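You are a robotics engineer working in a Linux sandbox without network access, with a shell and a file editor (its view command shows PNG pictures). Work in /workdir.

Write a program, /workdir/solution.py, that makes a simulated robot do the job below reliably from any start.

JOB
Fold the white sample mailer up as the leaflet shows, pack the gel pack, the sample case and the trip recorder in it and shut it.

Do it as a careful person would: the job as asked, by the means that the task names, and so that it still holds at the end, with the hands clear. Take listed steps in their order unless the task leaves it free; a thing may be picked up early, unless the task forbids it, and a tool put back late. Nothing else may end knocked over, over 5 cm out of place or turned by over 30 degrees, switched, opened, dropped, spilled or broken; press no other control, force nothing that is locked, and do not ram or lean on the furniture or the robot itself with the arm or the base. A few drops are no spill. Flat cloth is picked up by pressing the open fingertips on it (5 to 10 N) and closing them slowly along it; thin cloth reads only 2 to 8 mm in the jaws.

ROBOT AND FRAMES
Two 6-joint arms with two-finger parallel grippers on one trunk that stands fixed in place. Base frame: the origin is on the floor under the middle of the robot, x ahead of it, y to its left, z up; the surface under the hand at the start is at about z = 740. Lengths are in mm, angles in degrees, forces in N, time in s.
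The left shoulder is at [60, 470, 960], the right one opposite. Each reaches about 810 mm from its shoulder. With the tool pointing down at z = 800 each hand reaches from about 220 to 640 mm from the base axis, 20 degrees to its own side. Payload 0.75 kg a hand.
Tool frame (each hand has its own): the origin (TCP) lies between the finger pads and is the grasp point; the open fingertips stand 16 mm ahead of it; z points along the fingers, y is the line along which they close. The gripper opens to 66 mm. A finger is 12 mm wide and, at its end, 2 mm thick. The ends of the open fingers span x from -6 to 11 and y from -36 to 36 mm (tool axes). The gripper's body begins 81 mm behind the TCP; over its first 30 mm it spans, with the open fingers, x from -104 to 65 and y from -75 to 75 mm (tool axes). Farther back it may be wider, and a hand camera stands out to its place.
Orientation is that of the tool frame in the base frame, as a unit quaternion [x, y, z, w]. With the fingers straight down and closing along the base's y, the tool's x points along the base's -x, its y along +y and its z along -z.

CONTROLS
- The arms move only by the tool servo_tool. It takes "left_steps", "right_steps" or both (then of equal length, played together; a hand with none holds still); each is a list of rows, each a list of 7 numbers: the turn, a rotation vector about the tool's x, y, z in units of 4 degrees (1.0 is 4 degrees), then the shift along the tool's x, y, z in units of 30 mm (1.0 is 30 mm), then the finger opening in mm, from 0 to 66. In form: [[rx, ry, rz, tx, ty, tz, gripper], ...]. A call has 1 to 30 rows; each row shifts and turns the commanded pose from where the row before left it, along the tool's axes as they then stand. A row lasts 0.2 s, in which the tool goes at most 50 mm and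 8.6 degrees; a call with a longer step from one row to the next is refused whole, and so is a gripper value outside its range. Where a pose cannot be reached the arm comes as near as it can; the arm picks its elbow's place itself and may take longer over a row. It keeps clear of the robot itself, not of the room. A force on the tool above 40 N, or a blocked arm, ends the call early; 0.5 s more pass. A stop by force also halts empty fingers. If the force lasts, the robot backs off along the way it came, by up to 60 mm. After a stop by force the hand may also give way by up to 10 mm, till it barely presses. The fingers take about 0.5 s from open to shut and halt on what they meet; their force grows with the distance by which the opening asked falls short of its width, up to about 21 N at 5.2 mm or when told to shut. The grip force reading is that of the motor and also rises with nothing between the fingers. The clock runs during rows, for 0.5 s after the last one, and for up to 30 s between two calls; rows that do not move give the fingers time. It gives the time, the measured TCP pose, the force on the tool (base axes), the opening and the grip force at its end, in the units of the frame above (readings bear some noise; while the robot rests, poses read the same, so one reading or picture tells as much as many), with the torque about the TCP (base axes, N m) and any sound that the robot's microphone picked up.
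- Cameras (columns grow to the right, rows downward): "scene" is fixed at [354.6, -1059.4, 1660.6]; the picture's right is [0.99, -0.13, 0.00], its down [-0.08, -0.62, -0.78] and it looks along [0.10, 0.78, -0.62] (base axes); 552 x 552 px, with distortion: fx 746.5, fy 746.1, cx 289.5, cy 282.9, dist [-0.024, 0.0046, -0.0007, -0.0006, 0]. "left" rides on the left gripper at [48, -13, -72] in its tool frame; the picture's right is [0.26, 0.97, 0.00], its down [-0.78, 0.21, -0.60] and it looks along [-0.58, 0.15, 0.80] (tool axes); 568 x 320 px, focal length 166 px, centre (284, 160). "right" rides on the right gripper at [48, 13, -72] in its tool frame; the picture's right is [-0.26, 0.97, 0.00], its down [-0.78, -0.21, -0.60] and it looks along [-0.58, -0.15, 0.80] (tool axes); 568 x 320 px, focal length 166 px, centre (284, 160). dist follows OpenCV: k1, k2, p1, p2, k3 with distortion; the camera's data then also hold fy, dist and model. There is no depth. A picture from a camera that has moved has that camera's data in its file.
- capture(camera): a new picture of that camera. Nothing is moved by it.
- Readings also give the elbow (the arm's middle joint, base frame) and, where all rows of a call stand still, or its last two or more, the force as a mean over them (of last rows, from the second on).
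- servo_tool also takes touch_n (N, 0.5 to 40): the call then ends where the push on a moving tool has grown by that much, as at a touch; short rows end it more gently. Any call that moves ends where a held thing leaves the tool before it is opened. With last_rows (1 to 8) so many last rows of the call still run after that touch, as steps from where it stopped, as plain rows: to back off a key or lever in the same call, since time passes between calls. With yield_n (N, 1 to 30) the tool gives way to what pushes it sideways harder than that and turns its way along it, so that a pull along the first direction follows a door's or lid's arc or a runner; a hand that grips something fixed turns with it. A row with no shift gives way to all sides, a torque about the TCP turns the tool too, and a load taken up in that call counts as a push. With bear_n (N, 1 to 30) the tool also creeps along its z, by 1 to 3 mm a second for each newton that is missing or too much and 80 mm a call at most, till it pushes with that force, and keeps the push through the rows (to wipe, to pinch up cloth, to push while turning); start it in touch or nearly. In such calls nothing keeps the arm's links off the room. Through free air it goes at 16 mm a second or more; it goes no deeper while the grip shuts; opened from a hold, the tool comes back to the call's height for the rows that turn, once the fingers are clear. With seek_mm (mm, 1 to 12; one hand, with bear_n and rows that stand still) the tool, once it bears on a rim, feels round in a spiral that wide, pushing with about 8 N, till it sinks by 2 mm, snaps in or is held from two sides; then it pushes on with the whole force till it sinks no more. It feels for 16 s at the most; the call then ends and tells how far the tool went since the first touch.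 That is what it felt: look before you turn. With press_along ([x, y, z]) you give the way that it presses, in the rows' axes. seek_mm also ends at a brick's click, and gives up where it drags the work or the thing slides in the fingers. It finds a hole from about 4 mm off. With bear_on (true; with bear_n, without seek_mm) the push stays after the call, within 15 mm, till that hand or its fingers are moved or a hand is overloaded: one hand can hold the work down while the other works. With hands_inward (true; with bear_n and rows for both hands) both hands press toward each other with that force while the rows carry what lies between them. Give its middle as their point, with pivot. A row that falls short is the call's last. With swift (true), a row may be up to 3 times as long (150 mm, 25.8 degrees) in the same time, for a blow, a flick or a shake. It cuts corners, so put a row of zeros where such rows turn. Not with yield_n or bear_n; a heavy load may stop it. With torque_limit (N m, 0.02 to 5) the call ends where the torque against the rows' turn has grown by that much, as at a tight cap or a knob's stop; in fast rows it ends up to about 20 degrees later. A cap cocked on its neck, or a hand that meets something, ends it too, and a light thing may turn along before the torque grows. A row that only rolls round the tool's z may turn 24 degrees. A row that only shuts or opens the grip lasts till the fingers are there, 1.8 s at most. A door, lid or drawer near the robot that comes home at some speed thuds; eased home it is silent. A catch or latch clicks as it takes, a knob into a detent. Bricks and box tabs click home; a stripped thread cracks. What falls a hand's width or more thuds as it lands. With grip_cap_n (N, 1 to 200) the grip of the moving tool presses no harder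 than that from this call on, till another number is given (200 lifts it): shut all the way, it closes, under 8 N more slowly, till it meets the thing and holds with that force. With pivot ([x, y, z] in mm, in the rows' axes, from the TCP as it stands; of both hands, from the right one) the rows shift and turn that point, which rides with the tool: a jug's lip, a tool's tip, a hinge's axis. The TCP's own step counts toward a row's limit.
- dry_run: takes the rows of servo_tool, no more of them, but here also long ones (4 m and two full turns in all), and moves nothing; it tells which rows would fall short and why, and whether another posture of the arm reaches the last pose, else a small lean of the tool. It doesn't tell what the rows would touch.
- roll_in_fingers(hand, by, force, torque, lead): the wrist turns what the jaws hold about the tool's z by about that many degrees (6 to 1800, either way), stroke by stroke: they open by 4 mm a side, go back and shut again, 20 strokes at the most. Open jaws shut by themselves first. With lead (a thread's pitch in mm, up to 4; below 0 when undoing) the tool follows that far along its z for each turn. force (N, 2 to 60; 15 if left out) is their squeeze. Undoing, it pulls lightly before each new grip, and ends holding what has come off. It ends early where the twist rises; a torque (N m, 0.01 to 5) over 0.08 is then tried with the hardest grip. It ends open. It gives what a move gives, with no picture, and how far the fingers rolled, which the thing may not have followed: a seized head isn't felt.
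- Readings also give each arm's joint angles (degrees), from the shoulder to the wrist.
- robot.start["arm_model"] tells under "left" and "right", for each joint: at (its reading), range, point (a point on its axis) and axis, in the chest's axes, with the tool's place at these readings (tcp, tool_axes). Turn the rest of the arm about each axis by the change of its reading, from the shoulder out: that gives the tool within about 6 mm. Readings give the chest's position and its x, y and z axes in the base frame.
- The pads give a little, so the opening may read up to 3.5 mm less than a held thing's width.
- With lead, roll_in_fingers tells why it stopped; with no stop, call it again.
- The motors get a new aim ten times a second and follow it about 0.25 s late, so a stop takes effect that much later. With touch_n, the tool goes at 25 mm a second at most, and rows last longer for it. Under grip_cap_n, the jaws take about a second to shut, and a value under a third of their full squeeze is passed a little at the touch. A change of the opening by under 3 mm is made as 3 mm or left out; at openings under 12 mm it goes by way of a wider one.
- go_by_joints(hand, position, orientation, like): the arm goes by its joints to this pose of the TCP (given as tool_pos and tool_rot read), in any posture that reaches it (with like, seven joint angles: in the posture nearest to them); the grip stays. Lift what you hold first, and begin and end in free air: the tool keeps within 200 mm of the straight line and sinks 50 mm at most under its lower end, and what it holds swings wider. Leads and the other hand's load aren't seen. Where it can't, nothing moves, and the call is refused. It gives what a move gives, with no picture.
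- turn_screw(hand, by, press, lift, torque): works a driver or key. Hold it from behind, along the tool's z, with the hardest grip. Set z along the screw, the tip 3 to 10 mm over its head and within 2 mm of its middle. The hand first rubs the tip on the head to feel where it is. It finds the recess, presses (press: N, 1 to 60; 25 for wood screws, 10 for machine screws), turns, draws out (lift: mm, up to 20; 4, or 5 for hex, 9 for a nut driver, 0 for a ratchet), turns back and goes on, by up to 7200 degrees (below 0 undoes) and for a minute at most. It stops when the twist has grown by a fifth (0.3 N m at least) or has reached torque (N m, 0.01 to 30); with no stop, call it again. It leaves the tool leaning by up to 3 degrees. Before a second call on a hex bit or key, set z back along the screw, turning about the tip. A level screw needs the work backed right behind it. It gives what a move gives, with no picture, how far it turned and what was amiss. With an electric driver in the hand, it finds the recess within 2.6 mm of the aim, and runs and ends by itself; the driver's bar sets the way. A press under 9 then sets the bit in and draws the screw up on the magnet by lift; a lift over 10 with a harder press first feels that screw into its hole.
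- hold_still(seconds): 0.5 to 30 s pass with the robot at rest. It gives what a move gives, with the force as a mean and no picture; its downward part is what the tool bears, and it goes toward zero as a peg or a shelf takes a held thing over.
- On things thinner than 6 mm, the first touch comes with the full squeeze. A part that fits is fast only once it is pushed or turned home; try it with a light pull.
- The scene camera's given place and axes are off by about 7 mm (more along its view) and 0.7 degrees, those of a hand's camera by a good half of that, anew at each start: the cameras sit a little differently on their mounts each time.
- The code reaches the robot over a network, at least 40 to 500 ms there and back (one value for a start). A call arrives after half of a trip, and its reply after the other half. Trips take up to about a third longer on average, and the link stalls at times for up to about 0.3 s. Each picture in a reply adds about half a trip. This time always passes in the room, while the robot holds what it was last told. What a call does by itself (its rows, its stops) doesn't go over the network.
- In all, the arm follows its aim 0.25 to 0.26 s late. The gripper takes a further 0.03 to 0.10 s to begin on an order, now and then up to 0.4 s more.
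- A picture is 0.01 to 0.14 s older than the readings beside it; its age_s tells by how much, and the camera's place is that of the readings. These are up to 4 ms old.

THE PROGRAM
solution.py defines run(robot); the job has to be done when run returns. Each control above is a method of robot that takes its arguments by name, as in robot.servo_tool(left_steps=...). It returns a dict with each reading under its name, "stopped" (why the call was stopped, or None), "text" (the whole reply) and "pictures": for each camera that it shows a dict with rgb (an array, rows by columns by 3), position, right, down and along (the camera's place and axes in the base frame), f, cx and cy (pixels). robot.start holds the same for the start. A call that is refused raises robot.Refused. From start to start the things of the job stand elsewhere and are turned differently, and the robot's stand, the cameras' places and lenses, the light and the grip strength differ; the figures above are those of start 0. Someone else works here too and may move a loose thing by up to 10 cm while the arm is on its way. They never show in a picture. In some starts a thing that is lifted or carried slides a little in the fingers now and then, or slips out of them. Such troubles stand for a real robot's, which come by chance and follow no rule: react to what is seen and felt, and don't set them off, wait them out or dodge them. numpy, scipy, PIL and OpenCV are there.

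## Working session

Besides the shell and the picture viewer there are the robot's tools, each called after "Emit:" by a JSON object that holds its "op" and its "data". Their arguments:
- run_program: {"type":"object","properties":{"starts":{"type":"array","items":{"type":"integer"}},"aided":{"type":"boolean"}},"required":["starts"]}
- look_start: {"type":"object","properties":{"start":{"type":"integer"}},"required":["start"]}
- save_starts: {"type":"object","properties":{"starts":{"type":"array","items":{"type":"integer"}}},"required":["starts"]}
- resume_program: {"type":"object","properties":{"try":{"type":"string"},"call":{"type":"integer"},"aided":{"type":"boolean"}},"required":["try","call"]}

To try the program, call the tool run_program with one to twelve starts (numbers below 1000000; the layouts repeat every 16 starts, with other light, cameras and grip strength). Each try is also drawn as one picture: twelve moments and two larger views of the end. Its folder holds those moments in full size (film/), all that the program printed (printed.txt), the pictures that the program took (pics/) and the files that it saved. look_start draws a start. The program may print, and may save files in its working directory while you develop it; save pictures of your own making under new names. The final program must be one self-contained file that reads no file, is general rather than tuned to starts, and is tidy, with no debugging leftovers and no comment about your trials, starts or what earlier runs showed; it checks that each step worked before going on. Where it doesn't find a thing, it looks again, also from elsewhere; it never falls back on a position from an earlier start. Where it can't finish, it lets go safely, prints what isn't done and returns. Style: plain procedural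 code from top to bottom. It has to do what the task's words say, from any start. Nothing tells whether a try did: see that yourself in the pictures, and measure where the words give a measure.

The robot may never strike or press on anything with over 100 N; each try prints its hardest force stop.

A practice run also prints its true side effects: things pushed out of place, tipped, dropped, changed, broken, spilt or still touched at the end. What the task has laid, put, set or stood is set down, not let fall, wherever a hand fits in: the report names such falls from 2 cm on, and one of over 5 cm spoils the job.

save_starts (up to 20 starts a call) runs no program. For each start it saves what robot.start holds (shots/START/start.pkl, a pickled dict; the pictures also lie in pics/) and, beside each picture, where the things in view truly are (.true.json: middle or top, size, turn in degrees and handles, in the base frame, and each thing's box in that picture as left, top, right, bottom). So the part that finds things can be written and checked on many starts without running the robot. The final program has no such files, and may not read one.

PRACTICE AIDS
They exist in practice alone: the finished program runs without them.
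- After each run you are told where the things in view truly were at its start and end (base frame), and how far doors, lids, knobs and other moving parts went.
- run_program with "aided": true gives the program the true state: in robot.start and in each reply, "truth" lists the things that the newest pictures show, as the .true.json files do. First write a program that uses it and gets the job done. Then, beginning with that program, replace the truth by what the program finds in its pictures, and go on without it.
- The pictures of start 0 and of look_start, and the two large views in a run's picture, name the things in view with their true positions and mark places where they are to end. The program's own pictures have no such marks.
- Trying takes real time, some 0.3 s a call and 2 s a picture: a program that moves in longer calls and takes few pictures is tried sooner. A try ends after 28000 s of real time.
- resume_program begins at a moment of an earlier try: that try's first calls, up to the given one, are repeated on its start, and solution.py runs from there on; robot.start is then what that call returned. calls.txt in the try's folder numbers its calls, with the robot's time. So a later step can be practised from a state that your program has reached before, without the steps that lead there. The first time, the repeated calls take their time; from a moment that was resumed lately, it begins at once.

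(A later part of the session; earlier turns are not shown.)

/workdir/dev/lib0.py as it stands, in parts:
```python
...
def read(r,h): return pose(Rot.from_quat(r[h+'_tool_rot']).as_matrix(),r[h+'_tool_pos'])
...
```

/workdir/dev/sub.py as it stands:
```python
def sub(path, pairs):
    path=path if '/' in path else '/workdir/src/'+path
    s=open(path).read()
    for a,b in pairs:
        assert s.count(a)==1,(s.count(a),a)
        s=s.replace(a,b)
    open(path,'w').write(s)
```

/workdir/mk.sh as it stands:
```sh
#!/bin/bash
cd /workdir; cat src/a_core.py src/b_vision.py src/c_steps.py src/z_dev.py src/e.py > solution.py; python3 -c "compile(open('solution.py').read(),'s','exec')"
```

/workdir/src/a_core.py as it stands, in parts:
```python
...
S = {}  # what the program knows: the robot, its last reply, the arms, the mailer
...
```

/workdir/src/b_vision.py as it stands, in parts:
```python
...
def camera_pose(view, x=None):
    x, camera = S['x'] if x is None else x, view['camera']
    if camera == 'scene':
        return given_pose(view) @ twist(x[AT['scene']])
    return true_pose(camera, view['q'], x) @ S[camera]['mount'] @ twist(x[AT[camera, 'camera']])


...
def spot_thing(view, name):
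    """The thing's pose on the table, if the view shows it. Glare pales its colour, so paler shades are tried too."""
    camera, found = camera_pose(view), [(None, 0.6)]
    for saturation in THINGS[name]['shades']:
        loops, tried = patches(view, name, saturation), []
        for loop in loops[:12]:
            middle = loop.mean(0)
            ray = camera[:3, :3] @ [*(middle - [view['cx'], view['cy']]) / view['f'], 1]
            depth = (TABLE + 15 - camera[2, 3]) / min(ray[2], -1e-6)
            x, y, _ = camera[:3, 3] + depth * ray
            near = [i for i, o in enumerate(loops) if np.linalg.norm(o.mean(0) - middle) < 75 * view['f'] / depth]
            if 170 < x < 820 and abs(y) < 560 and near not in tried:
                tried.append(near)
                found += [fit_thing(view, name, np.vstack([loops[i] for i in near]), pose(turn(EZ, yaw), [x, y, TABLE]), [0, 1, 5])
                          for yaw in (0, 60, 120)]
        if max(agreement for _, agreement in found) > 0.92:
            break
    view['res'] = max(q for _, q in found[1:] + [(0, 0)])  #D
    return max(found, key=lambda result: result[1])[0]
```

```bash
cd /workdir && sed -n 1,470p src/c_steps.py
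```

```text
# ---------------------------------------------------------------- looking

TIP = np.array([4, 0, 16.0])        # between the fingertips, in the tool's frame
MIDDLE = np.array([0, 44, 0.0])     # of the flat blank


def pointing(hand, target, distance, tilt, swing=0, roll=0):
    """A pose that points at target, leaning away from the hand's own shoulder."""
    way = heading(target - shoulder(hand)) + SIDE[hand] * swing
    along = level(way) * sin(tilt) - EZ * cos(tilt)
    return pose(axes(along, level(way + 90)) @ turn(EZ, SIDE[hand] * roll), target - along * distance)


def viewing(hand, target, distance, tilt=30, swing=0):
    """A pose that points at target: with about that tilt, and as the arm's reach allows."""
    least = np.interp(np.linalg.norm((target - shoulder(hand))[:2]), [480, 700], [0, 30])
    most = np.degrees(np.arcsin(np.clip((target[0] - 250) / distance, 0.1, 0.7)))
    poses = [pointing(hand, target, distance, max(min(tilt, most), least) + more, swing) for more in (0, -10, 10, -20, 20)]
    return next((T for T in poses if posture_for(hand, T) is not None), aim(hand))


def park(*hands):
    goals = {hand: pointing(hand, np.array([400, SIDE[hand] * 250, TABLE]), 200, 25, -10, -90) for hand in hands}
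    goals = {hand: T for hand, T in goals.items() if np.linalg.norm(difference(aim(hand), T)) > 10}
    if goals:
        travel(goals, {hand: 66 for hand in goals})


def unsettle(mm, degrees):
    """Allows for the mailer having shifted by so much."""
    at = AT['mailer']
    S['P'][at, at] += np.square([mm, mm, degrees])


def calibrate():
    """Finds the blank, and learns from pictures of it where the hands truly are."""
    pictures = S['robot'].start['pictures']
    for hand in HANDS:
        find_fingers(view_of(hand, pictures[hand]))
    believe('mailer', [400, 0, 0], SPREAD[AT['mailer']])
    found = locate(view_of('scene', pictures['scene']), 210, 180)
    park(*HANDS)
    if not (found or locate(take('scene'), 210, 180)):
        survey('left')
        park('left')
    for hand in HANDS:
        far = 45
        for nearer, *stance in ((0, 220, 25, 0, 0), (60, 130, 10, 0, -70), (50, 120, 45, -40, -90), (60, 120, 20, 20, 60)):
            middle = apply(mailer(), MIDDLE)
            T = pointing(hand, middle + nearer * level(heading(shoulder(hand) - middle)), *stance)
            if posture_for(hand, T) is not None:
                travel({hand: T})
                view = take(hand)
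                if locate(view, far, 9) or locate_afresh(view):
                    far = 0
        park(hand)


def locate_afresh(view, panels=()):
    """Finds the mailer in a view wherever it may have got to."""
    known = S['P'].copy()
    unsettle(100, 40)
    if locate(view, 60, 24, panels) or locate(view, 180, 180, panels):
        return True
    S['P'] = known
    return False


def survey(hand, *panels, target=MIDDLE, distance=200, tilt=30):
    """Looks where the mailer lies and how these of its panels stand, from elsewhere if need be."""
    unsettle(3, 1.5)
    for stance in ((distance, tilt, 0), (distance + 40, 35, -25), (distance + 60, 20, 20)):
        travel({hand: viewing(hand, apply(mailer(), target), *stance)}, {hand: 66})
        view = take(hand)
        if locate(view, panels=panels) or locate_afresh(view, panels):
            return
    if not locate_afresh(take('scene'), panels):
        raise Trouble('the mailer is not to be seen')


# ---------------------------------------------------------------- holding and sliding the mailer

def pressing(hand, point):
    """The pose in which the shut fingertips touch point, leaning toward their own shoulder."""
    tilt = np.interp(np.linalg.norm((point - shoulder(hand))[:2]), [400, 520, 600, 670, 720], [12, 25, 30, 34, 45])
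    R = pointing(hand, point, 0, tilt, -10, -90)[:3, :3]
    return placed(R, point, TIP + 2 * np.sign(-R[2, 1]) * EY)


def press_down(goals, newtons):
    """Brings the shut fingertips over their goals, sets them down and presses."""
    travel({hand: shifted(T, 70 * EZ) for hand, T in goals.items()}, {hand: 0 for hand in goals})
    heights, forces = [52, 34, 18, 8, 4, 1, 0, 0, 0], newtons * np.array([0, 0, 0, 0, 0, 0.1, 0.4, 0.7, 1])
    drive({hand: plan_for(hand, [shifted(T, z * EZ) for z in heights], np.outer(-forces, EZ))
           for hand, T in goals.items()})


def let_up(*hands, by=80):
    """Eases off what the hands press with and lifts them straight up."""
    heights = np.r_[0, 0, 3, np.arange(10, by, 20), by]
    drive({hand: plan_for(hand, [shifted(where(hand), z * EZ) for z in heights],
                          np.outer(np.arange(len(heights)) == 0, S[hand]['force'] / 2)) for hand in hands})


def dragging(hand, track, newtons):
    """Plans the way of fingertips that press on something and draw it along a track."""
    pull = [newtons / 2 * unit(b - a) for a, b in zip(track, track[1:])] + [np.zeros(3)]
    return plan_for(hand, [pressing(hand, p) for p in [*track[1:], track[-1]]], np.array(pull) - newtons * EZ)


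def slide_stroke(shift, swing):
    """With a fingertip of each hand on the flat blank, shifts its middle and turns it about that.

    The fingers slip a little, least of all on the small outer panels, so they press there and go farther.
    """
    B, near = mailer(), np.clip(S['room'] - 385, 250, 320)
    shares = np.linspace(0, 1, int(np.linalg.norm(shift) / 10 + abs(swing) / 3.5) + 3)
    places = [placed(turn(EZ, 1.3 * swing * k) @ B[:3, :3], apply(B, MIDDLE) + 1.1 * shift * k, MIDDLE) for k in shares]
    spots = [(s * x, y, CARD) for s in (1, -1) for x, y in ((112, -80), (113, 0), (112, 78), (104, 160), (45, 219), (50, -126))]

    def awkward(hand, track):
        return np.max(np.maximum(np.linalg.norm((track - shoulder(hand))[:, :2], axis=1), 480)
                      + 4 * np.maximum(near - track[:, 0], 0))

    ways = [np.array([apply(P, spot) for P in places]) for spot in spots]
    tracks = min(({'left': a, 'right': b} for a in ways for b in ways if np.min((a - b)[:, 1]) > 130),
                 key=lambda pair: sum(awkward(*item) ** 4 for item in pair.items()))
    press_down({hand: pressing(hand, track[0]) for hand, track in tracks.items()}, 6)
    drive({hand: dragging(hand, track, 6) for hand, track in tracks.items()})
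    dbg('stroke', shift, round(swing), [apply(inverse(B), t[0])[:2] for t in tracks.values()], [t[[0, -1], :2].ravel() for t in tracks.values()], tbox())  #D
    let_up(*HANDS, by=70)
    moved = placed(turn(EZ, swing) @ B[:3, :3], apply(B, MIDDLE) + shift, MIDDLE)
    believe('mailer', [*moved[:2, 3], heading(moved[:3, 0])], [30, 30, 15])


def way_to(goal):
    """The shift of the mailer's middle and the turn that bring it to goal."""
    return apply(goal, MIDDLE) - apply(mailer(), MIDDLE), wrap(heading(goal[:3, 0]) - heading(mailer()[:3, 0]))


def lay_blank(goal):
    """Slides and turns the flat blank until it lies at goal."""
    for _ in range(12):
        survey('left')
        shift, swing = way_to(goal)
        if np.linalg.norm(shift) < 10 and abs(swing) < 5:
            return
        park(*HANDS)
        shift -= 18 * EX * (abs(swing) > 52 and S['room'] < 680)
        slide_stroke(shift, 0 if np.linalg.norm(shift) > 70 else swing / np.ceil(abs(swing) / 52 + 0.01))
        park('right')
    raise Trouble('the blank does not slide to where it can be folded')


# ---------------------------------------------------------------- one hand holds, the other works

def hold(hand, spot):
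    """Presses the mailer to the table at this spot of it."""
    S['hold'] = 20
    press_down({hand: pressing(hand, apply(mailer(), [*spot, CARD]))}, S['hold'])
    sh(hand, TIP, 'hold')  #D


def hold_and_look(hand, spot, target, *panels):
    """The other hand holds the mailer at spot; this one looks at target, where it is going to work."""
    other = OTHER[hand]
    for _ in range(3):
        park(*HANDS)
        hold(other, spot)
        survey(hand, *panels, target=target, distance=135)
        if np.linalg.norm(where(other, TIP) - apply(mailer(), [*spot, CARD])) < 12:
            return
        let_up(other)
    raise Trouble('the mailer does not keep still')


def wait(seconds):
    S['reply'] = S['robot'].hold_still(seconds=seconds)


def braced(hand, plan, rest=2, lead=1, share=0.8):
    """Plays one hand's plan while the other one bears against it."""
    other = OTHER[hand]
    forces = [-share * force * [1, 1, 0] - S['hold'] * EZ for _, force, _ in plan]
    return drive({hand: plan, other: [(S[other]['q'], force, S[other]['gap']) for force in forces]}, rest, lead)


def work(hand, poses, forces=(0, 0, 0), gap=None, rest=2):
    return braced(hand, plan_for(hand, poses, forces, gap), rest)


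# ---------------------------------------------------------------- folding a lying panel

SPREAD_GAP = 28
CREASE_TORQUE = 260     # N mm


def crease_frame(panel, along=0):
    """A frame on the panel's crease, so far along it: x points out over the flat panel, z up. And the panel's width."""
    _, point, axis, outline = PANELS[panel]
    if panel == 'front wall':
        outline = [p for p in PANELS['inner wall'][3] if abs(p[0]) > 68]
    out = np.array([-axis[1], axis[0], 0.0])
    origin = np.array([*point, CARD / 2]) + along * np.abs([*axis, 0])
    width = max((np.array([*p, 0]) - origin) @ out for p in outline)
    return mailer() @ pose(np.column_stack([out, np.cross(EZ, out), EZ]), origin), width


def folding(hand, C, u, z, lean, gap=SPREAD_GAP):
    """The pose in which the lower fingertip's inner edge lies u out from the crease and z over it."""
    R = C[:3, :3] @ axes([-cos(lean), 0, -sin(lean)], SIDE[hand] * np.array([sin(lean), 0, -cos(lean)]))
    return placed(R, apply(C, [u, 0, z]), lower_tip(R, gap))


def lower_tip(R, gap=SPREAD_GAP):
    return TIP - np.sign(R[2, 1]) * gap / 2 * EY


def touch_edge(hand, C, width, under, push, lean):
    """Sets the fingertip on the table and swings it, by the waist alone, against the panel's edge."""
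    out, T = C[:3, 0], folding(hand, C, width - under, -1.5, lean)
    q = plan_for(hand, line(aim(hand), T))[-1][0]
    sweep = forward(hand, q)[1][:3, 0]
    sweep, waist = sweep / (sweep @ -out), np.eye(6)[0] / (sweep @ -out)
    landing = true_pose(hand, q - waist * (under + 3.5))
    way = line(aim(hand), shifted(landing, 16 * EZ)) + [shifted(landing, z * EZ) for z in (9, 4, 1, 0, 0, 0)]
    work(hand, way, np.outer([0] * (len(way) - 1) + [-2], EZ), SPREAD_GAP)
    u, _, z = apply(inverse(C), where(hand, lower_tip(T)))
    q, short = joints_for(hand, shifted(landing, max(z + 1.5, 0) * EZ), S[hand]['q']), u - width + under
    plan = [(q + waist * short * a, 6 * b * unit(sweep) - EZ, SPREAD_GAP) for a, b in ((0.5, 0), (1, 0.3), (1, 1))]
    plan += [(q + waist * short, -out * push * b - 0.3 * push * EZ, SPREAD_GAP) for b in (0.6, 0.8, 1)]
    braced(hand, plan, rest=0, lead=0)
    sh(hand, lower_tip(T), 'push', C)  #D


def break_crease(hand, C, width, angle):
    """Swings the panel's edge up by friction, so that a finger fits under it afterward. Returns whether it held."""
    out, lift = C[:3, 0], CREASE_TORQUE / width
    push = max(1.5 * lift + 1, 7)
    touch_edge(hand, C, width, 1, push, 74)
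    up, on = EZ * cos(angle / 2) - out * sin(angle / 2), lower_tip(aim(hand))
    start, force = where(hand, on), lift * up - push * (out * cos(angle / 2) + EZ * sin(angle / 2))
    rise = short = width * sin(angle)
    for _ in range(4):
        shares = np.linspace(0, 1, int(short / width * 15) + 2)
        work(hand, [shifted(aim(hand), short * k * up) for k in shares],
             [S[hand]['force'] + min(2 * k, 1) * (force - S[hand]['force']) for k in shares], rest=0)
        sh(hand, on, 'lift', C)  #D
        short = rise - (where(hand, on) - start) @ up
        held = S['reply'][hand + '_grip_force'] > 1.2
        if short < 0.08 * width or not held:
            break
    T = where(hand)
    work(hand, [shifted(T, d * out - z * up) for d, z in ((0, 0), (0, 4), (5, 4), (10, 4), (16, 4))],
         np.outer([0.6, 0.2, 0, 0, 0], force))
    return held


def fold_over(hand, C, width, start, end):
    """Gets the fingertip under the panel's edge and carries the panel over its crease."""
    out = C[:3, 0]
    angles = np.r_[2, 6, np.linspace(11, end, int(end / 7.5))]
    radii = width - np.interp(angles + start, [0, 40], [4, 9])
    torques = CREASE_TORQUE * np.clip((angles + 20 - start) / 32, 0, 1) * np.interp(angles, [end - 40, end], [0.75, 0.5])
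    poses = [folding(hand, C, r * cos(a) + 1.5 * sin(a), r * sin(a) - 1.5 * cos(a), 50) for a, r in zip(angles, radii)]
    forces = np.array([torque / r * (EZ * cos(a) - out * sin(a))
                       - np.interp(a + 3 * start, [10, 50], [160 / width, 0]) * (out * cos(a) + EZ * sin(a))
                       for a, r, torque in zip(angles, radii, torques)])
    if start < 15:
        touch_edge(hand, C, width, 4, 7, 50)
    else:
        work(hand, line(aim(hand), folding(hand, C, width + 8, 4, 50), 12))
    for part in (slice(0, 7), slice(7, None)):
        work(hand, poses[part], forces[part], rest=0)
        sh(hand, lower_tip(poses[0]), 'arc%d' % angles[part][-1], C)  #D
    force = forces[-1]
    for _ in range(5):
        u, _, z = apply(inverse(C), where(hand, lower_tip(poses[0])))
        short = np.radians(wrap(end - heading([u, z]))) * radii[-1] - 2.8
        if short < 0.7 or np.linalg.norm(force) > 20:
            break
        force = force + min(short, 4) * unit(force)
        work(hand, poses[-1:], force, rest=0)
        sh(hand, lower_tip(poses[0]), 'more%.1f' % short, C)  #D
    wait(6)
    sh(hand, lower_tip(poses[0]), 'held', C)  #D
    low = level(end / 2 - 8)[:2]
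    back = [T for T, a in zip(poses, angles) if a > end / 2 - 8][::-2]
    spots = low * (width - 9), low * (width + 2), low * (width + 15), low * (width + 15) + 20
    back += [folding(hand, C, *spot, 50) for spot in spots]
    work(hand, poses[-1:] + back, np.outer(np.arange(len(back) + 1) == 0, force / 2))
    sh(hand, tag='off')  #D


def fold_panel(hand, panel, along, spot, end, rest, least):
    """Bends a lying panel as far as end, so that it springs back to about rest and no less than least.

    The other hand holds the mailer at spot, and still does so afterward.
    """
    crease = apply(inverse(mailer()) @ crease_frame(panel, along)[0], [0, 0, 0])
    ears = [name for name in CREASES if PANELS[name][0] == panel and name.endswith('ear')]
    hold_and_look(hand, spot, crease)
    loose = False
    for _ in range(8):
        (C, width), start = crease_frame(panel, along), angle_of(panel)
        travel({hand: folding(hand, C, width + 10, 70, 74)}, {hand: SPREAD_GAP})
        if start < 10 and not loose:
            loose = break_crease(hand, C, width, 25 if width < 60 else 38)
            believe(panel, 10, 20)
        else:
            fold_over(hand, C, width, start, end)
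            believe(panel, rest, 30)
            for ear in ears:
                believe(ear, -18, 12)
            loose, end = False, end + 3 * (start > least - 20)
        if rest > 70:
            survey(hand, panel, *ears, target=crease, distance=135)
        else:
            survey(hand, panel, target=crease + 45 * unit(crease), distance=150, tilt=5)
        if angle_of(panel) > least:
            return
    raise Trouble(f'the {panel} does not stay folded')


# ---------------------------------------------------------------- folding an ear

def strain(hand, poses):
    """How far the wrist rolls from its middle on the way through the poses."""
    q, worst = posture_for(hand, poses[0]), 0
    for T in poses:
        q = None if q is None else joints_for(hand, T, q)
        worst = max(worst, 999 if q is None else abs(q[5]))
    return worst


def twist_ear(hand, ear, end):
    """Takes the ear of a standing side from above and turns it round to the inside."""
    side, (_, y), _, outline = PANELS[ear]
    T = mailer() @ panel_poses(S['x'])[side]
    s, e = np.sign(PANELS[side][1][0]), np.sign(y)
    hinge, ahead, inward, up = apply(T, [s * (91.5 + 23), y, CARD / 2]), e * T[:3, 1], T[:3, 2], s * T[:3, 0]
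    radius, start = max(abs(p[1] - y) for p in outline) - 11, angle_of(ear)

    def sweep(angles, sign):
        ways = [ahead * cos(a) + inward * sin(a) for a in angles]
        return [placed(axes(-up, sign * np.cross(up, way)), hinge + radius * way, TIP) for way in ways]

    there, back = np.linspace(start, end, int((end - start) / 7.5) + 2), np.linspace(end, 82, 9)
    sign = min((1, -1), key=lambda sign: strain(hand, sweep(there[::2], sign)))
    there, back = sweep(there, sign), sweep(back, sign)
    travel({hand: shifted(there[0], 50 * up)}, {hand: 28})
    work(hand, line(aim(hand), there[0], 12))
    work(hand, there[:1], gap=0)
    sh(hand, TIP, 'gripped %.1f' % S['reply'][hand + '_finger_gap'])  #D
    work(hand, there[1:])
    wait(6)
    sh(hand, TIP, 'ear')  #D
    work(hand, back)
    work(hand, [shifted(back[-1], z * up) for z in (0, 0, 0, 10, 30, 50)], gap=20)
    sh(hand, TIP, 'off')  #D


def fold_ear(hand, ear, spot):
    side, (_, y), _, _ = PANELS[ear]
    target, end = [PANELS[side][1][0], y, 0], 146
    hold_and_look(hand, spot, target, ear)
    for _ in range(3):
        twist_ear(hand, ear, end)
        believe(ear, 82, 30)
        survey(hand, ear, target=target, distance=135)
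        if angle_of(ear) > 68:
            return let_up(OTHER[hand])
        end += 8 * (angle_of(ear) > 40)
    raise Trouble(f'the {ear} does not stay folded')


# ---------------------------------------------------------------- moving the half-folded mailer

def carry_by_side(hand, side, goal):
    """Takes a standing side from above, and sets the mailer down at goal."""
    s, T = np.sign(PANELS[side][1][0]), panel_poses(S['x'])[side]
    up, B, (shift, swing) = s * T[:3, 0], mailer(), way_to(goal)
    shares = np.linspace(0, 1, int(max(abs(swing) / 5, np.linalg.norm(shift) / 12, 2)) + 1)
    places = [placed(turn(EZ, swing * k) @ B[:3, :3], apply(B, MIDDLE) + shift * k, MIDDLE) for k in shares]
    grips = [placed(axes(-up, sign * T[:3, 2]), apply(T, [s * (91.5 + 15), 10, CARD / 2]), TIP) for sign in (1, -1)]
    grip = min(grips, key=lambda G: strain(hand, [P @ G for P in places]))
    travel({hand: shifted(B @ grip, 55 * B[:3, :3] @ up)}, {hand: 28})
    move(hand, B @ grip, step=12)
    follow(hand, [B @ grip], gap=0)
    sh(hand, TIP, 'grip')  #D
    follow(hand, [shifted(P @ grip, 2 * EZ) for P in places] + [goal @ grip])
    sh(hand, TIP, 'carried')  #D
    moved = where(hand) @ inverse(grip)
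    follow(hand, [shifted(goal @ grip, z * goal[:3, :3] @ up) for z in (0, 0, 0, 10, 30, 55, 80)], gap=24)
    believe('mailer', [*moved[:2, 3], heading(moved[:3, 0])], [6, 6, 4])


def bring_to(goal):
    """Carries the mailer by its left side until it lies at goal."""
    park('right')
    for _ in range(4):
        survey('left')
        shift, swing = way_to(goal)
        if np.linalg.norm(shift) < 11 and abs(swing) < 4:
            return
        carry_by_side('left', 'left side', goal)
    raise Trouble('the mailer does not get to where it can be folded')


# ---------------------------------------------------------------- rolling the front wall

FRONT = ('front wall', 'wall top', 'inner wall')


def between(keys, step):
    """Rows that lead through the keys in even steps."""
    keys = np.array(keys, float)
    marks = np.r_[0, np.cumsum(np.maximum(np.abs(np.diff(keys, axis=0)).sum(1) / step, 1))]
    return np.array([np.interp(np.linspace(0, marks[-1], int(marks[-1]) + 1), marks, column) for column in keys.T]).T


def on_inner_wall(front, top, inner):
    """A spot on the inner wall's outside, near its edge: so far out from the front wall's crease and so far over it."""
    angle = front + top + inner
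    return (43 * level(front) + 7 * level(front + top) + 27.4 * level(angle) + 2.5 * level(angle - 90))[:2]


def rolling(hand, C, spot, lean, gap):
    """The pose in which the far finger's tip is at spot, out from a crease and over it."""
    R = folding(hand, C, 0, 0, lean)[:3, :3]
    return placed(R, apply(C, [spot[0], 0, spot[1]]), TIP - np.sign(R[:, 1] @ C[:3, 0]) * (gap / 2 + 1) * EY)


def curl_front(hand, C):
    """Raises the front wall against the sides and lays the inner wall over the ears."""
    poses, forces, gaps = [], [], []
    for front, top, inner in between([[25, 1, 1], [88, 7, 3], [90, 14, 12], [90, 88, 10]], 7):
        angle, push = front + top + inner, np.interp(front + top, [40, 95, 104], [0, 3.3, 8])
        gaps.append(np.interp(angle, [100, 150], [0, 44]))
        poses.append(rolling(hand, C, on_inner_wall(front, top, inner), 54, gaps[-1]))
        forces.append(push * (cos(angle) * EZ - sin(angle) * C[:3, 0]))
    travel({hand: shifted(poses[0], 35 * C[:3, 0] + 50 * EZ)}, {hand: 0})
    work(hand, line(aim(hand), shifted(poses[0], 30 * C[:3, 0] + 10 * EZ)))
    work(hand, line(aim(hand), poses[0], 8))
    for i in range(0, len(poses), 4):
        work(hand, poses[i:i + 4], forces[i:i + 4], gaps[i:i + 4], rest=0)
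        sh(hand, TIP, 'curl')  #D


def turn_inner_wall_down(hand, C):
    """The far finger turns the inner wall down while the near one backs the front wall."""
    poses, forces, gaps = [], [], []
    for front, top, inner, lean in between([[90, 88, 10, 54], [90, 90, 10, 98], [90, 90, 52, 98]], 7):
        spot = on_inner_wall(front, top, inner)
        gaps.append(np.interp(lean, [60, 90], [44, np.interp(inner, [28, 45], [7, 2.5]) - spot[0]]))
        poses.append(rolling(hand, C, spot, lean, gaps[-1]))
        forces.append(3 * cos(front + top + inner) * EZ)
    for i in range(0, len(poses), 7):
        follow(hand, poses[i:i + 7], forces[i:i + 7], gaps[i:i + 7])
        sh(hand, TIP, 'tuck %.1f' % S['reply'][hand + '_finger_gap'])  #D


def squeeze_inner_wall(hand, C):
    """Pinches the inner wall against the front wall. Returns whether the two came together."""
    for _ in range(3):
        follow(hand, [rolling(hand, C, (-24, z), 98, 25) for z in (20, 18, 16)], -8 * EZ, 25)
        sh(hand, TIP, 'press %.1f' % S['reply'][hand + '_finger_gap'])  #D
        follow(hand, [rolling(hand, C, (-24, 19), 98, 25)] * 2)
```

```bash
cd /workdir && sed -n 470,914p src/c_steps.py
```

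```text
        follow(hand, [rolling(hand, C, (-24, 19), 98, 25)] * 2)
        follow(hand, [rolling(hand, C, (1 - gap, 19), 98, gap) for gap in (22, 19, 16, 12, 12)], gap=[20, 15, 8, 0, 0])
        sh(hand, TIP, 'pinch %.1f' % S['reply'][hand + '_finger_gap'])  #D
        if S['reply'][hand + '_finger_gap'] < 12:
            break
        follow(hand, [rolling(hand, C, (-24, 22), 98, 25)] * 3, gap=25)
    for lean, down in ((94, 0), (90, 0), (95, 8), (100, 8)):
        follow(hand, line(aim(hand), rolling(hand, C, (-9, 19), lean, 10), 5, 2), -down * EZ)
        sh(hand, TIP, 'rock%d %.1f' % (lean, S['reply'][hand + '_finger_gap']))  #D
    together = S['reply'][hand + '_finger_gap'] < 12
    for gap in (9, 12, 15, 20, 30):
        follow(hand, [aim(hand)] * 3, -0.7 * max(20 - gap, 0) * EZ, gap)
    follow(hand, [shifted(aim(hand), z * EZ) for z in (10, 30, 50, 70)])
    sh(hand, TIP, 'off')  #D
    return together


def press_tabs_home(hand):
    """Presses on the rolled wall until both tabs have clicked into their slots."""
    for along in (0, 45, -45):
        T = rolling(hand, crease_frame('front wall', along)[0], (-7, 45), 90, 0)
        press_down({hand: T}, 10)
        follow(hand, [T] * 4, np.outer([-15, -20, -25, -25], EZ))
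        sh(hand, TIP, 'tabs')  #D
        let_up(hand)
        if S['clicks'] >= 2:
            return


def roll_front(hand):
    other = OTHER[hand]
    for panel in FRONT[1:]:
        believe(panel, 1, 2)
    fold_panel(hand, 'front wall', 0, (0, 30), 86, 42, 30)
    mark('front')  #D
    C, S['clicks'] = crease_frame('front wall')[0], 0
    curl_front(hand, C)
    out_of_box = ((0, 0), (0, 0), (5, 0), (20, 10), (40, 25), (60, 50), (70, 80))
    follow(other, [shifted(where(other), z * EZ - d * C[:3, 0]) for z, d in out_of_box])
    hold(other, (0, 120))
    turn_inner_wall_down(hand, C)
    mark('down')  #D
    squeeze_inner_wall(hand, C)
    for panel in FRONT:
        believe(panel, 88, 4)
    for panel in CREASES:
        if panel.endswith(('side', 'front ear')):
            believe(panel, 88, 2)
    survey(hand, 'front wall', target=[0, -57, 0], distance=150)
    if angle_of('front wall') < 72:
        raise Trouble('the front wall does not stay rolled')
    press_tabs_home(hand)
    if S['clicks'] < 2:
        raise Trouble('the tabs do not click home')
    for panel in FRONT:
        believe(panel, 89.5, 0.1)
    let_up(other)


# ---------------------------------------------------------------- the back wall and the lid

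def poking(hand, C, spot, lean):
    """The pose in which the shut fingertips are at spot, out from a crease and over it."""
    return placed(folding(hand, C, 0, 0, lean)[:3, :3], apply(C, [spot[0], 0, spot[1]]), TIP)


def on_lid(back, lid, along):
    """A spot on the lid's outside: so far out from the back wall's crease and so far over it."""
    return (43 * level(back) + along * level(back + lid) + 2.5 * level(back + lid - 90))[:2]


def pinch_front_wall(hand):
    T, S['hold'] = poking(hand, crease_frame('front wall')[0], (-3.5, 24), 90), 4
    travel({hand: shifted(T, 60 * EZ)}, {hand: 34})
    follow(hand, line(aim(hand), T, 15))
    follow(hand, [T] * 3, gap=0)
    sh(hand, TIP, 'pinch %.1f' % S['reply'][hand + '_finger_gap'])  #D


def let_go(hand, gap=30):
    follow(hand, [where(hand)] * 4, gap=gap)
    follow(hand, [shifted(aim(hand), -d * aim(hand)[:3, 2]) for d in (10, 30, 50, 70)])


def lift_lid(hand, end=50):
    """Takes the lid by its near wing and lifts it off the table."""
    T, C = mailer() @ panel_poses(S['x'])['left wing'], crease_frame('back wall')[0]
    along, spot = T[:3, 0] * cos(35) - T[:3, 1] * sin(35), apply(T, [-87 - 16, 150, CARD / 2])
    grips = [placed(axes(along, sign * T[:3, 2]), spot, TIP) for sign in (1, -1)]

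    def raised(grip, a):
        return twist(np.r_[0, 0, 0, -a * C[:3, 1]], C[:3, 3]) @ grip

    grip = min(grips, key=lambda G: strain(hand, [raised(G, a) for a in range(0, end, 8)]))
    travel({hand: shifted(grip, -55 * grip[:3, 2])}, {hand: 26})
    move(hand, grip, step=12)
    follow(hand, [grip], gap=0)
    sh(hand, TIP, 'grip')  #D
    angles = np.linspace(0, end, 10)
    work(hand, [raised(grip, a) for a in angles], [2.5 * (EZ * cos(a) - C[:3, 0] * sin(a)) for a in angles], rest=12)
    sh(hand, TIP, 'raised')  #D
    work(hand, [raised(grip, a) for a in np.linspace(end, end / 2, 5)])
    T = aim(hand)
    follow(hand, [shifted(T, -d * T[:3, 2]) for d in (0, 0, 0, 10, 30, 55)], gap=24)
    sh(hand, TIP, 'off')  #D


def get_behind_lid(hand, back, lid, along, lean, gap):
    C = crease_frame('back wall')[0]
    T = rolling(hand, C, on_lid(back, lid, along), lean, gap)
    behind = shifted(T, 60 * C[:3, 0])
    travel({hand: shifted(behind, 30 * EZ)}, {hand: gap})
    follow(hand, line(aim(hand), behind) + line(behind, T, 10))
    sh(hand, TIP, 'behind')  #D


def push_lid(hand, keys, newtons):
    """Leads the far fingertip along on the lid. Keys: back wall, lid, the spot's place, lean, gap."""
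    C, rows = crease_frame('back wall')[0], between(keys, 7)
    forces = [f * (cos(back + lid) * EZ - sin(back + lid) * C[:3, 0])
              for (back, lid), f in zip(rows[:, :2], np.linspace(*newtons, len(rows)))]
    work(hand, [rolling(hand, C, on_lid(*row[:3]), *row[3:]) for row in rows], forces, rows[:, 4], rest=0)
    sh(hand, TIP, 'lid %d %d' % tuple(rows[-1, :2]))  #D


def raise_back(hand):
    """Stands the back wall and the lid up, while the other hand grips the front wall."""
    other = OTHER[hand]
    park(hand)
    survey(other, target=[0, -57, 0], distance=150)
    pinch_front_wall(other)
    for _ in range(3):
        survey(hand, target=[0, 120, 0], distance=200)
        if angle_of('back wall') + angle_of('lid') < 12:
            lift_lid(hand)
        get_behind_lid(hand, 7, 0, 97, 48, 0)
        push_lid(hand, [[7, 0, 97, 48, 0], [50, 6, 90, 45, 0], [90, 10, 90, 45, 0]], (0, 2.5))
        wait(6)
        push_lid(hand, [[90, 10, 90, 45, 0], [45, 0, 92, 45, 0]], (0, 0))
        follow(hand, [shifted(aim(hand), y * mailer()[:3, 1] + z * EZ) for y, z in ((15, 0), (35, 5), (55, 25), (65, 55), (65, 90))])
        believe('back wall', 47, 30)
        believe('lid', 5, 5)
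        survey(hand, 'back wall', target=[0, 80, 0], distance=230, tilt=10)
        if angle_of('back wall') > 33:
            park(hand)
            return let_go(other)
    raise Trouble('the back wall does not come up')


def lower_lid(hand, other, gap=62):
    """One open hand tips the lid over while a fingertip of the other one holds the front wall down."""
    Y, back, lid, S['hold'] = mailer()[:3, 1], angle_of('back wall'), angle_of('lid'), 20
    T = rolling(other, crease_frame('front wall')[0], (-5.5, 45.5), 38, 14)
    travel({other: shifted(T, 50 * EZ - 20 * Y)}, {other: 14})
    follow(other, [shifted(T, z * EZ) for z in (35, 20, 10, 5, 2, 0, 0, 0)], np.outer([0, 0, 0, 0, 2, 8, 14, 20], -EZ))
    sh(other, TIP, 'claw')  #D
    keys = [[back - 4, lid - 5, 53, 42, gap], [88, max(lid, 10), 53, 42, gap], [90, max(lid, 30), 53, 42, gap],
            [90, 52, 53, 45, gap]]
    get_behind_lid(hand, *keys[0])
    for i, newtons in enumerate(((1, 2.5), (2.5, 4), (4, 4))):
        push_lid(hand, keys[i:i + 2], newtons)
    way = [shifted(where(other), z * EZ - d * Y) for z, d in ((0, 0), (0, 0), (3, 2), (5, 12), (8, 25), (12, 40))]
    drive({hand: [(S[hand]['q'], -5 * EZ, gap)], other: plan_for(other, way, np.outer([-8, 0, 0, 0, 0, 0], EZ))})
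    sh(hand, TIP, 'alone')  #D


def tuck_flap(hand, other):
    """A finger of the other hand bends the flap in and guides it past the front wall, like a shoehorn."""
    Y, front, back, gap = mailer()[:3, 1], crease_frame('front wall')[0], crease_frame('back wall')[0], S[hand]['gap']

    def lowering(lid, lean, force):
        poses = [rolling(hand, back, on_lid(90, a, 53), b, gap) for a, b in zip(np.linspace(*lid, 5), np.linspace(*lean, 5))]
        return plan_for(hand, poses, force)

    def horn(u, z):
        return rolling(other, front, (u, z), 60, 12)

    drive({hand: lowering((52, 66), (45, 54), -5 * EZ), other: plan_for(other, line(aim(other), horn(30, 49), 10), gap=12)})
    sh(other, TIP, 'ready')  #D
    S['hold'] = 5
    for places, z, push, down in (((24, 18, 12), 49, 1, 0), ((8, 4), 49, 3, 0), ((0, -3), 49, 4, 0),
                                  ((-3, -3), 45.5, 4, 2), ((-6, -9, -10, -10), 45, 9, 2)):
        braced(other, plan_for(other, [horn(u, z) for u in places], push * Y - down * EZ), rest=0, share=1)
        sh(other, TIP, 'horn')  #D
    for lid in ((66, 71), (71, 77)):
        drive({hand: lowering(lid, (54, 54), -9 * Y - 7 * EZ)}, rest=0)
        sh(hand, TIP, 'press')  #D
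    way = [shifted(where(other), z * EZ - d * Y) for z, d in ((0, 0), (2, 2), (4, 10), (6, 25), (12, 40))]
    drive({hand: [(S[hand]['q'], -6 * EZ, gap)], other: plan_for(other, way)})
    sh(hand, TIP, 'captured')  #D
    drive({hand: lowering((77, 91), (54, 60), -8 * EZ)})
    sh(hand, TIP, 'shut')  #D
    wait(5)
    let_up(hand)
    let_up(other)


def shut(hand):
    other = OTHER[hand]
    for _ in range(3):
        park(hand)
        survey(other, target=[0, -20, 0], distance=180)
        lower_lid(hand, other)
        tuck_flap(hand, other)
        park(*HANDS)
        for panel, angle in (('back wall', 88), ('lid', 93), ('flap', 86)):
            believe(panel, angle, 3)
        unsettle(8, 3)
        survey(other, 'back wall', 'lid', target=[0, -20, 0], distance=180)
        if angle_of('back wall') + angle_of('lid') > 173:
            return park(other)
    raise Trouble('the lid does not stay shut')


# ---------------------------------------------------------------- moving the things

def hand_for(point):
    return 'left' if point[1] > 0 else 'right'


def look_at(target, distance=200, tilt=25, swing=0):
    hand = hand_for(target)
    park(OTHER[hand])
    travel({hand: viewing(hand, target, distance, tilt, swing)}, {hand: 66})
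    return take(hand)


def find_thing(name):
    """Looks for a thing where it was last seen, then all over the table. Returns its pose."""
    places = [(400, 300), (570, 300), (330, 400), (430, 60)]
    looks = [(np.array([x, SIDE[hand] * y, TABLE]), 250) for x, y in places for hand in HANDS]
    if S['things'][name] is not None:
        last = S['things'][name][:3, 3]
        looks = [(last, 190), (last, 220, 40, -30)] + sorted(looks, key=lambda look: np.linalg.norm(look[0] - last))
    for look in looks:
        place = spot_thing(look_at(*look), name)
        if place is not None:
            S['things'][name] = place
            return place
    raise Trouble(f'the {name} is not to be seen')


def reaches(hand, T):
    """Whether the hand comes to T and over it, with some room to spare."""
    away = 8 * level(heading(T[:3, 3] - shoulder(hand)))
    return strain(hand, [shifted(T, 60 * EZ + away), shifted(T, away)]) < 160


def clears_leaflet(T):
    """Whether the hand's body keeps short of the leaning leaflet, as the thing that it grips at T does."""
    x, _, z = apply(T, [(-122, 24, -104), (-122, -24, -104), (67, 0, -62), (0, 80, -72), (0, -80, -72)]).T
    return np.max(x - 0.45 * (z - TABLE)) < max(S['room'] - 5, T[0, 3] + 45)


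def choose_grip(hand, name, place, goal, suits):
    """A grip across the thing's width, in its own frame, and the goal pose that goes with it; or None."""
    height = THINGS[name]['size'][2]
    for tilt in (0, 10, -10, 18, -18):
        for flip in (0, 180):
            grip = placed(turn(EZ, flip) @ turn(EY, tilt) @ axes(-EZ, EY), [0, 0, max(height - 13, 7)], TIP)
            for end in (goal, goal @ pose(turn(EZ, 180), 0)):
                if suits(end @ grip) and clears_leaflet(place @ grip) and all(reaches(hand, T @ grip) for T in (place, end)):
                    return grip, end
    return None


def draw_nearer(hand, name, place):
    """Presses on the near end of a thing that lies too far off, and draws it toward the shoulder."""
    length, _, height = THINGS[name]['size']
    ends = apply(place, [[s * (length / 2 - 11), 0, height] for s in (1, -1)])
    start = min(ends, key=lambda p: np.linalg.norm(p - shoulder(hand)))
    track = start + np.outer(np.linspace(0, 80, 9), level(heading(shoulder(hand) - start)))
    press_down({hand: pressing(hand, start)}, 4)
    sh(hand, TIP, 'on thing', np.eye(4))  #D
    drive({hand: dragging(hand, track, 4)})
    sh(hand, TIP, 'drawn', np.eye(4))  #D
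    let_up(hand)
    S['things'][name] = shifted(place, track[-1] - start)


def holds(hand, name):
    return abs(S['reply'][hand + '_finger_gap'] + 1.5 - THINGS[name]['size'][1]) < 5


def pick(hand, name, T):
    """Checks from above that the thing still lies at the grip T, then takes it. Returns whether it is held."""
    place = S['things'][name]
    travel({hand: shifted(T, 60 * EZ)}, {hand: 66})
    seen = spot_thing(take(hand), name)
    if seen is None:
        return False
    S['things'][name] = seen = seen @ pose(turn(EZ, 180 * (seen[:3, 0] @ place[:3, 0] < 0)), 0)
    shift, swing = np.linalg.norm(difference(place, seen).reshape(2, 3), axis=1)
    T = seen @ inverse(place) @ T
    if shift > 20 or swing > 20 or posture_for(hand, T) is None:
        return False
    follow(hand, line(aim(hand), shifted(T, 35 * EZ), 14) + line(shifted(T, 35 * EZ), T, 12))
    sh(hand, TIP, 'down', seen)  #D
    follow(hand, [T] * 2, gap=0)
    sh(hand, TIP, 'picked %.1f' % S['reply'][hand + '_finger_gap'], seen)  #D
    if holds(hand, name):
        follow(hand, [shifted(T, z * EZ) for z in (5, 15, 30)])
    if not holds(hand, name):
        let_go(hand, 66)
    return holds(hand, name)


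def grip_as_seen(hand, name, grip):
    """The grip as it is now, after whatever the thing has slid in the fingers."""
    view = take(hand)
    tool = true_pose(hand, view['q'])
    place, corners = tool @ inverse(grip), corners_of(name)
    outline = project(view, apply(inverse(camera_pose(view)) @ place, corners))
    found = [(place, 0.6)]
    for saturation in THINGS[name]['shades']:
        loops = [loop for loop in patches(view, name, saturation)
                 if np.all((loop.mean(0) > outline.min(0)) & (loop.mean(0) < outline.max(0)))]
        found += [fit_thing(view, name, np.vstack(loops), place, [0, 2, 4])] if loops else []
    seen = max(found, key=lambda result: result[1])[0]
    dbg('in hand', difference(place, seen), [round(float(q), 2) for _, q in found], TRUE.get(name, {}).get('tilt'))  #D
    return inverse(shifted(seen, (place - seen)[2, 3] * EZ)) @ tool


def put(hand, name, T):
    """Sets the held thing down at the grip T and lets go of it."""
    follow(hand, line(aim(hand), shifted(T, 8 * EZ), 14) + [shifted(T, z * EZ) for z in (4, 1, 0)])
    follow(hand, [T], -2 * EZ)
    sh(hand, TIP, 'put')  #D
    follow(hand, [T] * 3, gap=THINGS[name]['size'][1] + 5)
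    follow(hand, [shifted(T, -d * T[:3, 2]) for d in (5, 15, 30, 50, 70)])


def set_aside(name):
    """Lays the thing near its hand's shoulder, clear of the room that the folding takes."""
    for _ in range(8):
        place = find_thing(name)
        hand, others = hand_for(place[:3, 3]), [T for n, T in S['things'].items() if n != name and T is not None]
        spots = [np.array([x, SIDE[hand] * 445, TABLE]) for x in (380, 480, 575)]
        spots = [p for p in spots if all(np.linalg.norm(p - T[:3, 3]) > 90 for T in others)] or spots
        goal = pose(turn(EZ, 90), min(spots, key=lambda p: np.linalg.norm(p - place[:3, 3])))
        if np.linalg.norm(goal[:3, 3] - place[:3, 3]) < 30:
            return
        choice = choose_grip(hand, name, place, goal, lambda T: True)
        if choice is None:
            draw_nearer(hand, name, place)
        elif pick(hand, name, place @ choice[0]):
            grip, goal = choice
            move(hand, shifted(aim(hand), 10 * EZ))
            travel({hand: shifted(goal @ grip, 40 * EZ)})
            if holds(hand, name):
                put(hand, name, goal @ grip_as_seen(hand, name, grip))
                S['things'][name] = goal
    raise Trouble(f'the {name} does not get out of the way')


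def clear_table():
    view = take('scene')
    S['room'] = leaflet_foot(view) or leaflet_foot(look_at(np.array([600, 0, TABLE]))) or S['room']
    dbg('room', S['room'])  #D
    for name in THINGS:
        S['things'][name] = spot_thing(view, name)
    for name in THINGS:
        if S['things'][name] is None:
            find_thing(name)
    for name in sorted(THINGS, key=lambda name: -abs(S['things'][name][1, 3])):
        set_aside(name)
    park(*HANDS)


def clears_lid(T):
    """Whether the hand's body, at this pose in the mailer, keeps clear of the open lid."""
    camera_behind, lean = T[:3, 0] @ mailer()[:3, 1] > 0, -T[:3, 2] @ mailer()[:3, 1]
    return -0.35 < lean < (0.2 if camera_behind else -0.1)


def lies_inside(name, place):
    X, Y, _ = apply(inverse(mailer()) @ place, corners_of(name)).T
    return np.abs(X).max() < 90 and Y.min() > -52 and Y.max() < 58


def pack(name):
    length = THINGS[name]['size'][0]
    for _ in range(6):
        place = find_thing(name)
        if lies_inside(name, place):
            return
        hand = hand_for(place[:3, 3])
        survey(hand, target=[0, 0, 0], distance=250, tilt=15)
        goal = mailer() @ pose(turn(EZ, 90), [THINGS[name]['place'], 45 - length / 2, CARD])
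        choice = choose_grip(hand, name, place, goal, clears_lid)
        if choice is None:
            draw_nearer(hand, name, place)
        elif pick(hand, name, place @ choice[0]):
            grip, goal = choice
            T = goal @ grip
            over = shifted(T, 58 * EZ)
            if hand == 'left':
                way = level(heading(T[:3, 3] - shoulder(hand)))
                over = pose(turn(np.cross(way, EZ), 12) @ T[:3, :3], T[:3, 3] + 185 * EZ)
            move(hand, shifted(aim(hand), (over[2, 3] - aim(hand)[2, 3]) * EZ), step=30)
            travel({hand: over})
            move(hand, shifted(T, 55 * EZ), step=25)
            if holds(hand, name):
                put(hand, name, goal @ grip_as_seen(hand, name, grip))
                S['things'][name] = goal
            seen = spot_thing(take(hand), name)
            move(hand, over, step=30)
            if seen is not None and lies_inside(name, seen):
                return
    raise Trouble(f'the {name} does not get into the mailer')


# ---------------------------------------------------------------- the job

CROSSWISE = pose(np.eye(3), [420, -45, TABLE])      # the front wall for the right hand, the lid for the left


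def lengthwise(farthest):
    """The lid away from the robot and short of the leaflet: a side and a wing for each hand."""
    return pose(turn(EZ, -90), [min(max(S['room'] - 252, 368), farthest), 0, TABLE])


def fold_sides():
    lay_blank(lengthwise(400))
    mark('laid')  #D
    for hand in HANDS:
        fold_panel(hand, hand + ' side', 0, (35 * SIDE[hand], 0), 150, 86, 81)
        let_up(OTHER[hand])


def fold_ears():
    for ear, x, y in ((' front ear', 65, 140), (' back ear', 72, -80)):
        for hand in HANDS:
            fold_ear(hand, hand + ear, (x * SIDE[hand], y))


def fold_wings_and_flap():
    bring_to(lengthwise(360))
    for hand in HANDS:
        fold_panel(hand, hand + ' wing', 160, (28 * SIDE[hand], 155), 149, 92, 85)
        let_up(OTHER[hand])
    mark('wings')  #D
    bring_to(CROSSWISE)
    fold_panel('left', 'flap', 10, (-10, 125), 95, 55, 42)
    let_up('right')
```

```bash
cd /workdir && python3 - <<'E'
exec(open('dev/sub.py').read())
sub('b_vision.py',[("camera, found = camera_pose(view), [(None, 0.6)]","camera, found = camera_pose(view), [(None, 0.72)]")])
sub('c_steps.py',[("np.clip(S['room'] - 385, 250, 320)","np.clip(S['room'] - 375, 266, 320)")])
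E
./mk.sh && (python3 dev/mock.py 2 | tail -15); nproc; free -g
```

```text
   !! call 143 pitch 11
   !! call 152 pitch 11
   !! call 158 pitch 11
   !! call 167 pitch 11
   !! call 178 twist_ear<fold_ear<fold_ears hands 19 low 62 leaflet 526 platform 41 body-card 45 fingers-card 1
   !! call 193 twist_ear<fold_ear<fold_ears hands 19 low 62 leaflet 526 platform 41 body-card 45 fingers-card 1
   !! call 266 press_down<hold<hold_and_look hands 169 low 36 leaflet 456 platform 85 body-card 6 fingers-card 1
   !! call 270 touch_edge<break_crease<bc hands 29 low 36 leaflet 508 platform 150 body-card 6 fingers-card 1
   !! call 272 break_crease<bc<fold_panel hands 21 low 36 leaflet 505 platform 150 body-card 6 fingers-card 0
   !! call 277 touch_edge<fold_over<fold_panel hands 64 low 27 leaflet 521 platform 150 body-card 6 fingers-card 1
   !! call 279 fold_over<fold_panel<fold_wings_and_flap hands 63 low 28 leaflet 517 platform 150 body-card 6 fingers-card 0
   !! call 357 push_lid<raise_back hands 19 low 29 leaflet 506 platform 176 body-card 51 fingers-card 0
cal:19 clear:69 laid:95 sides:139 ears:199 wings:253 flap:285 front:306 down:320 rolled:340 open:365 gel:385 case:405 packed:424 shut:451
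time 1037 calls 369
2
               total        used        free      shared  buff/cache   available
Mem:               3           0           3           0           0           3
Swap:              0           0           0
```

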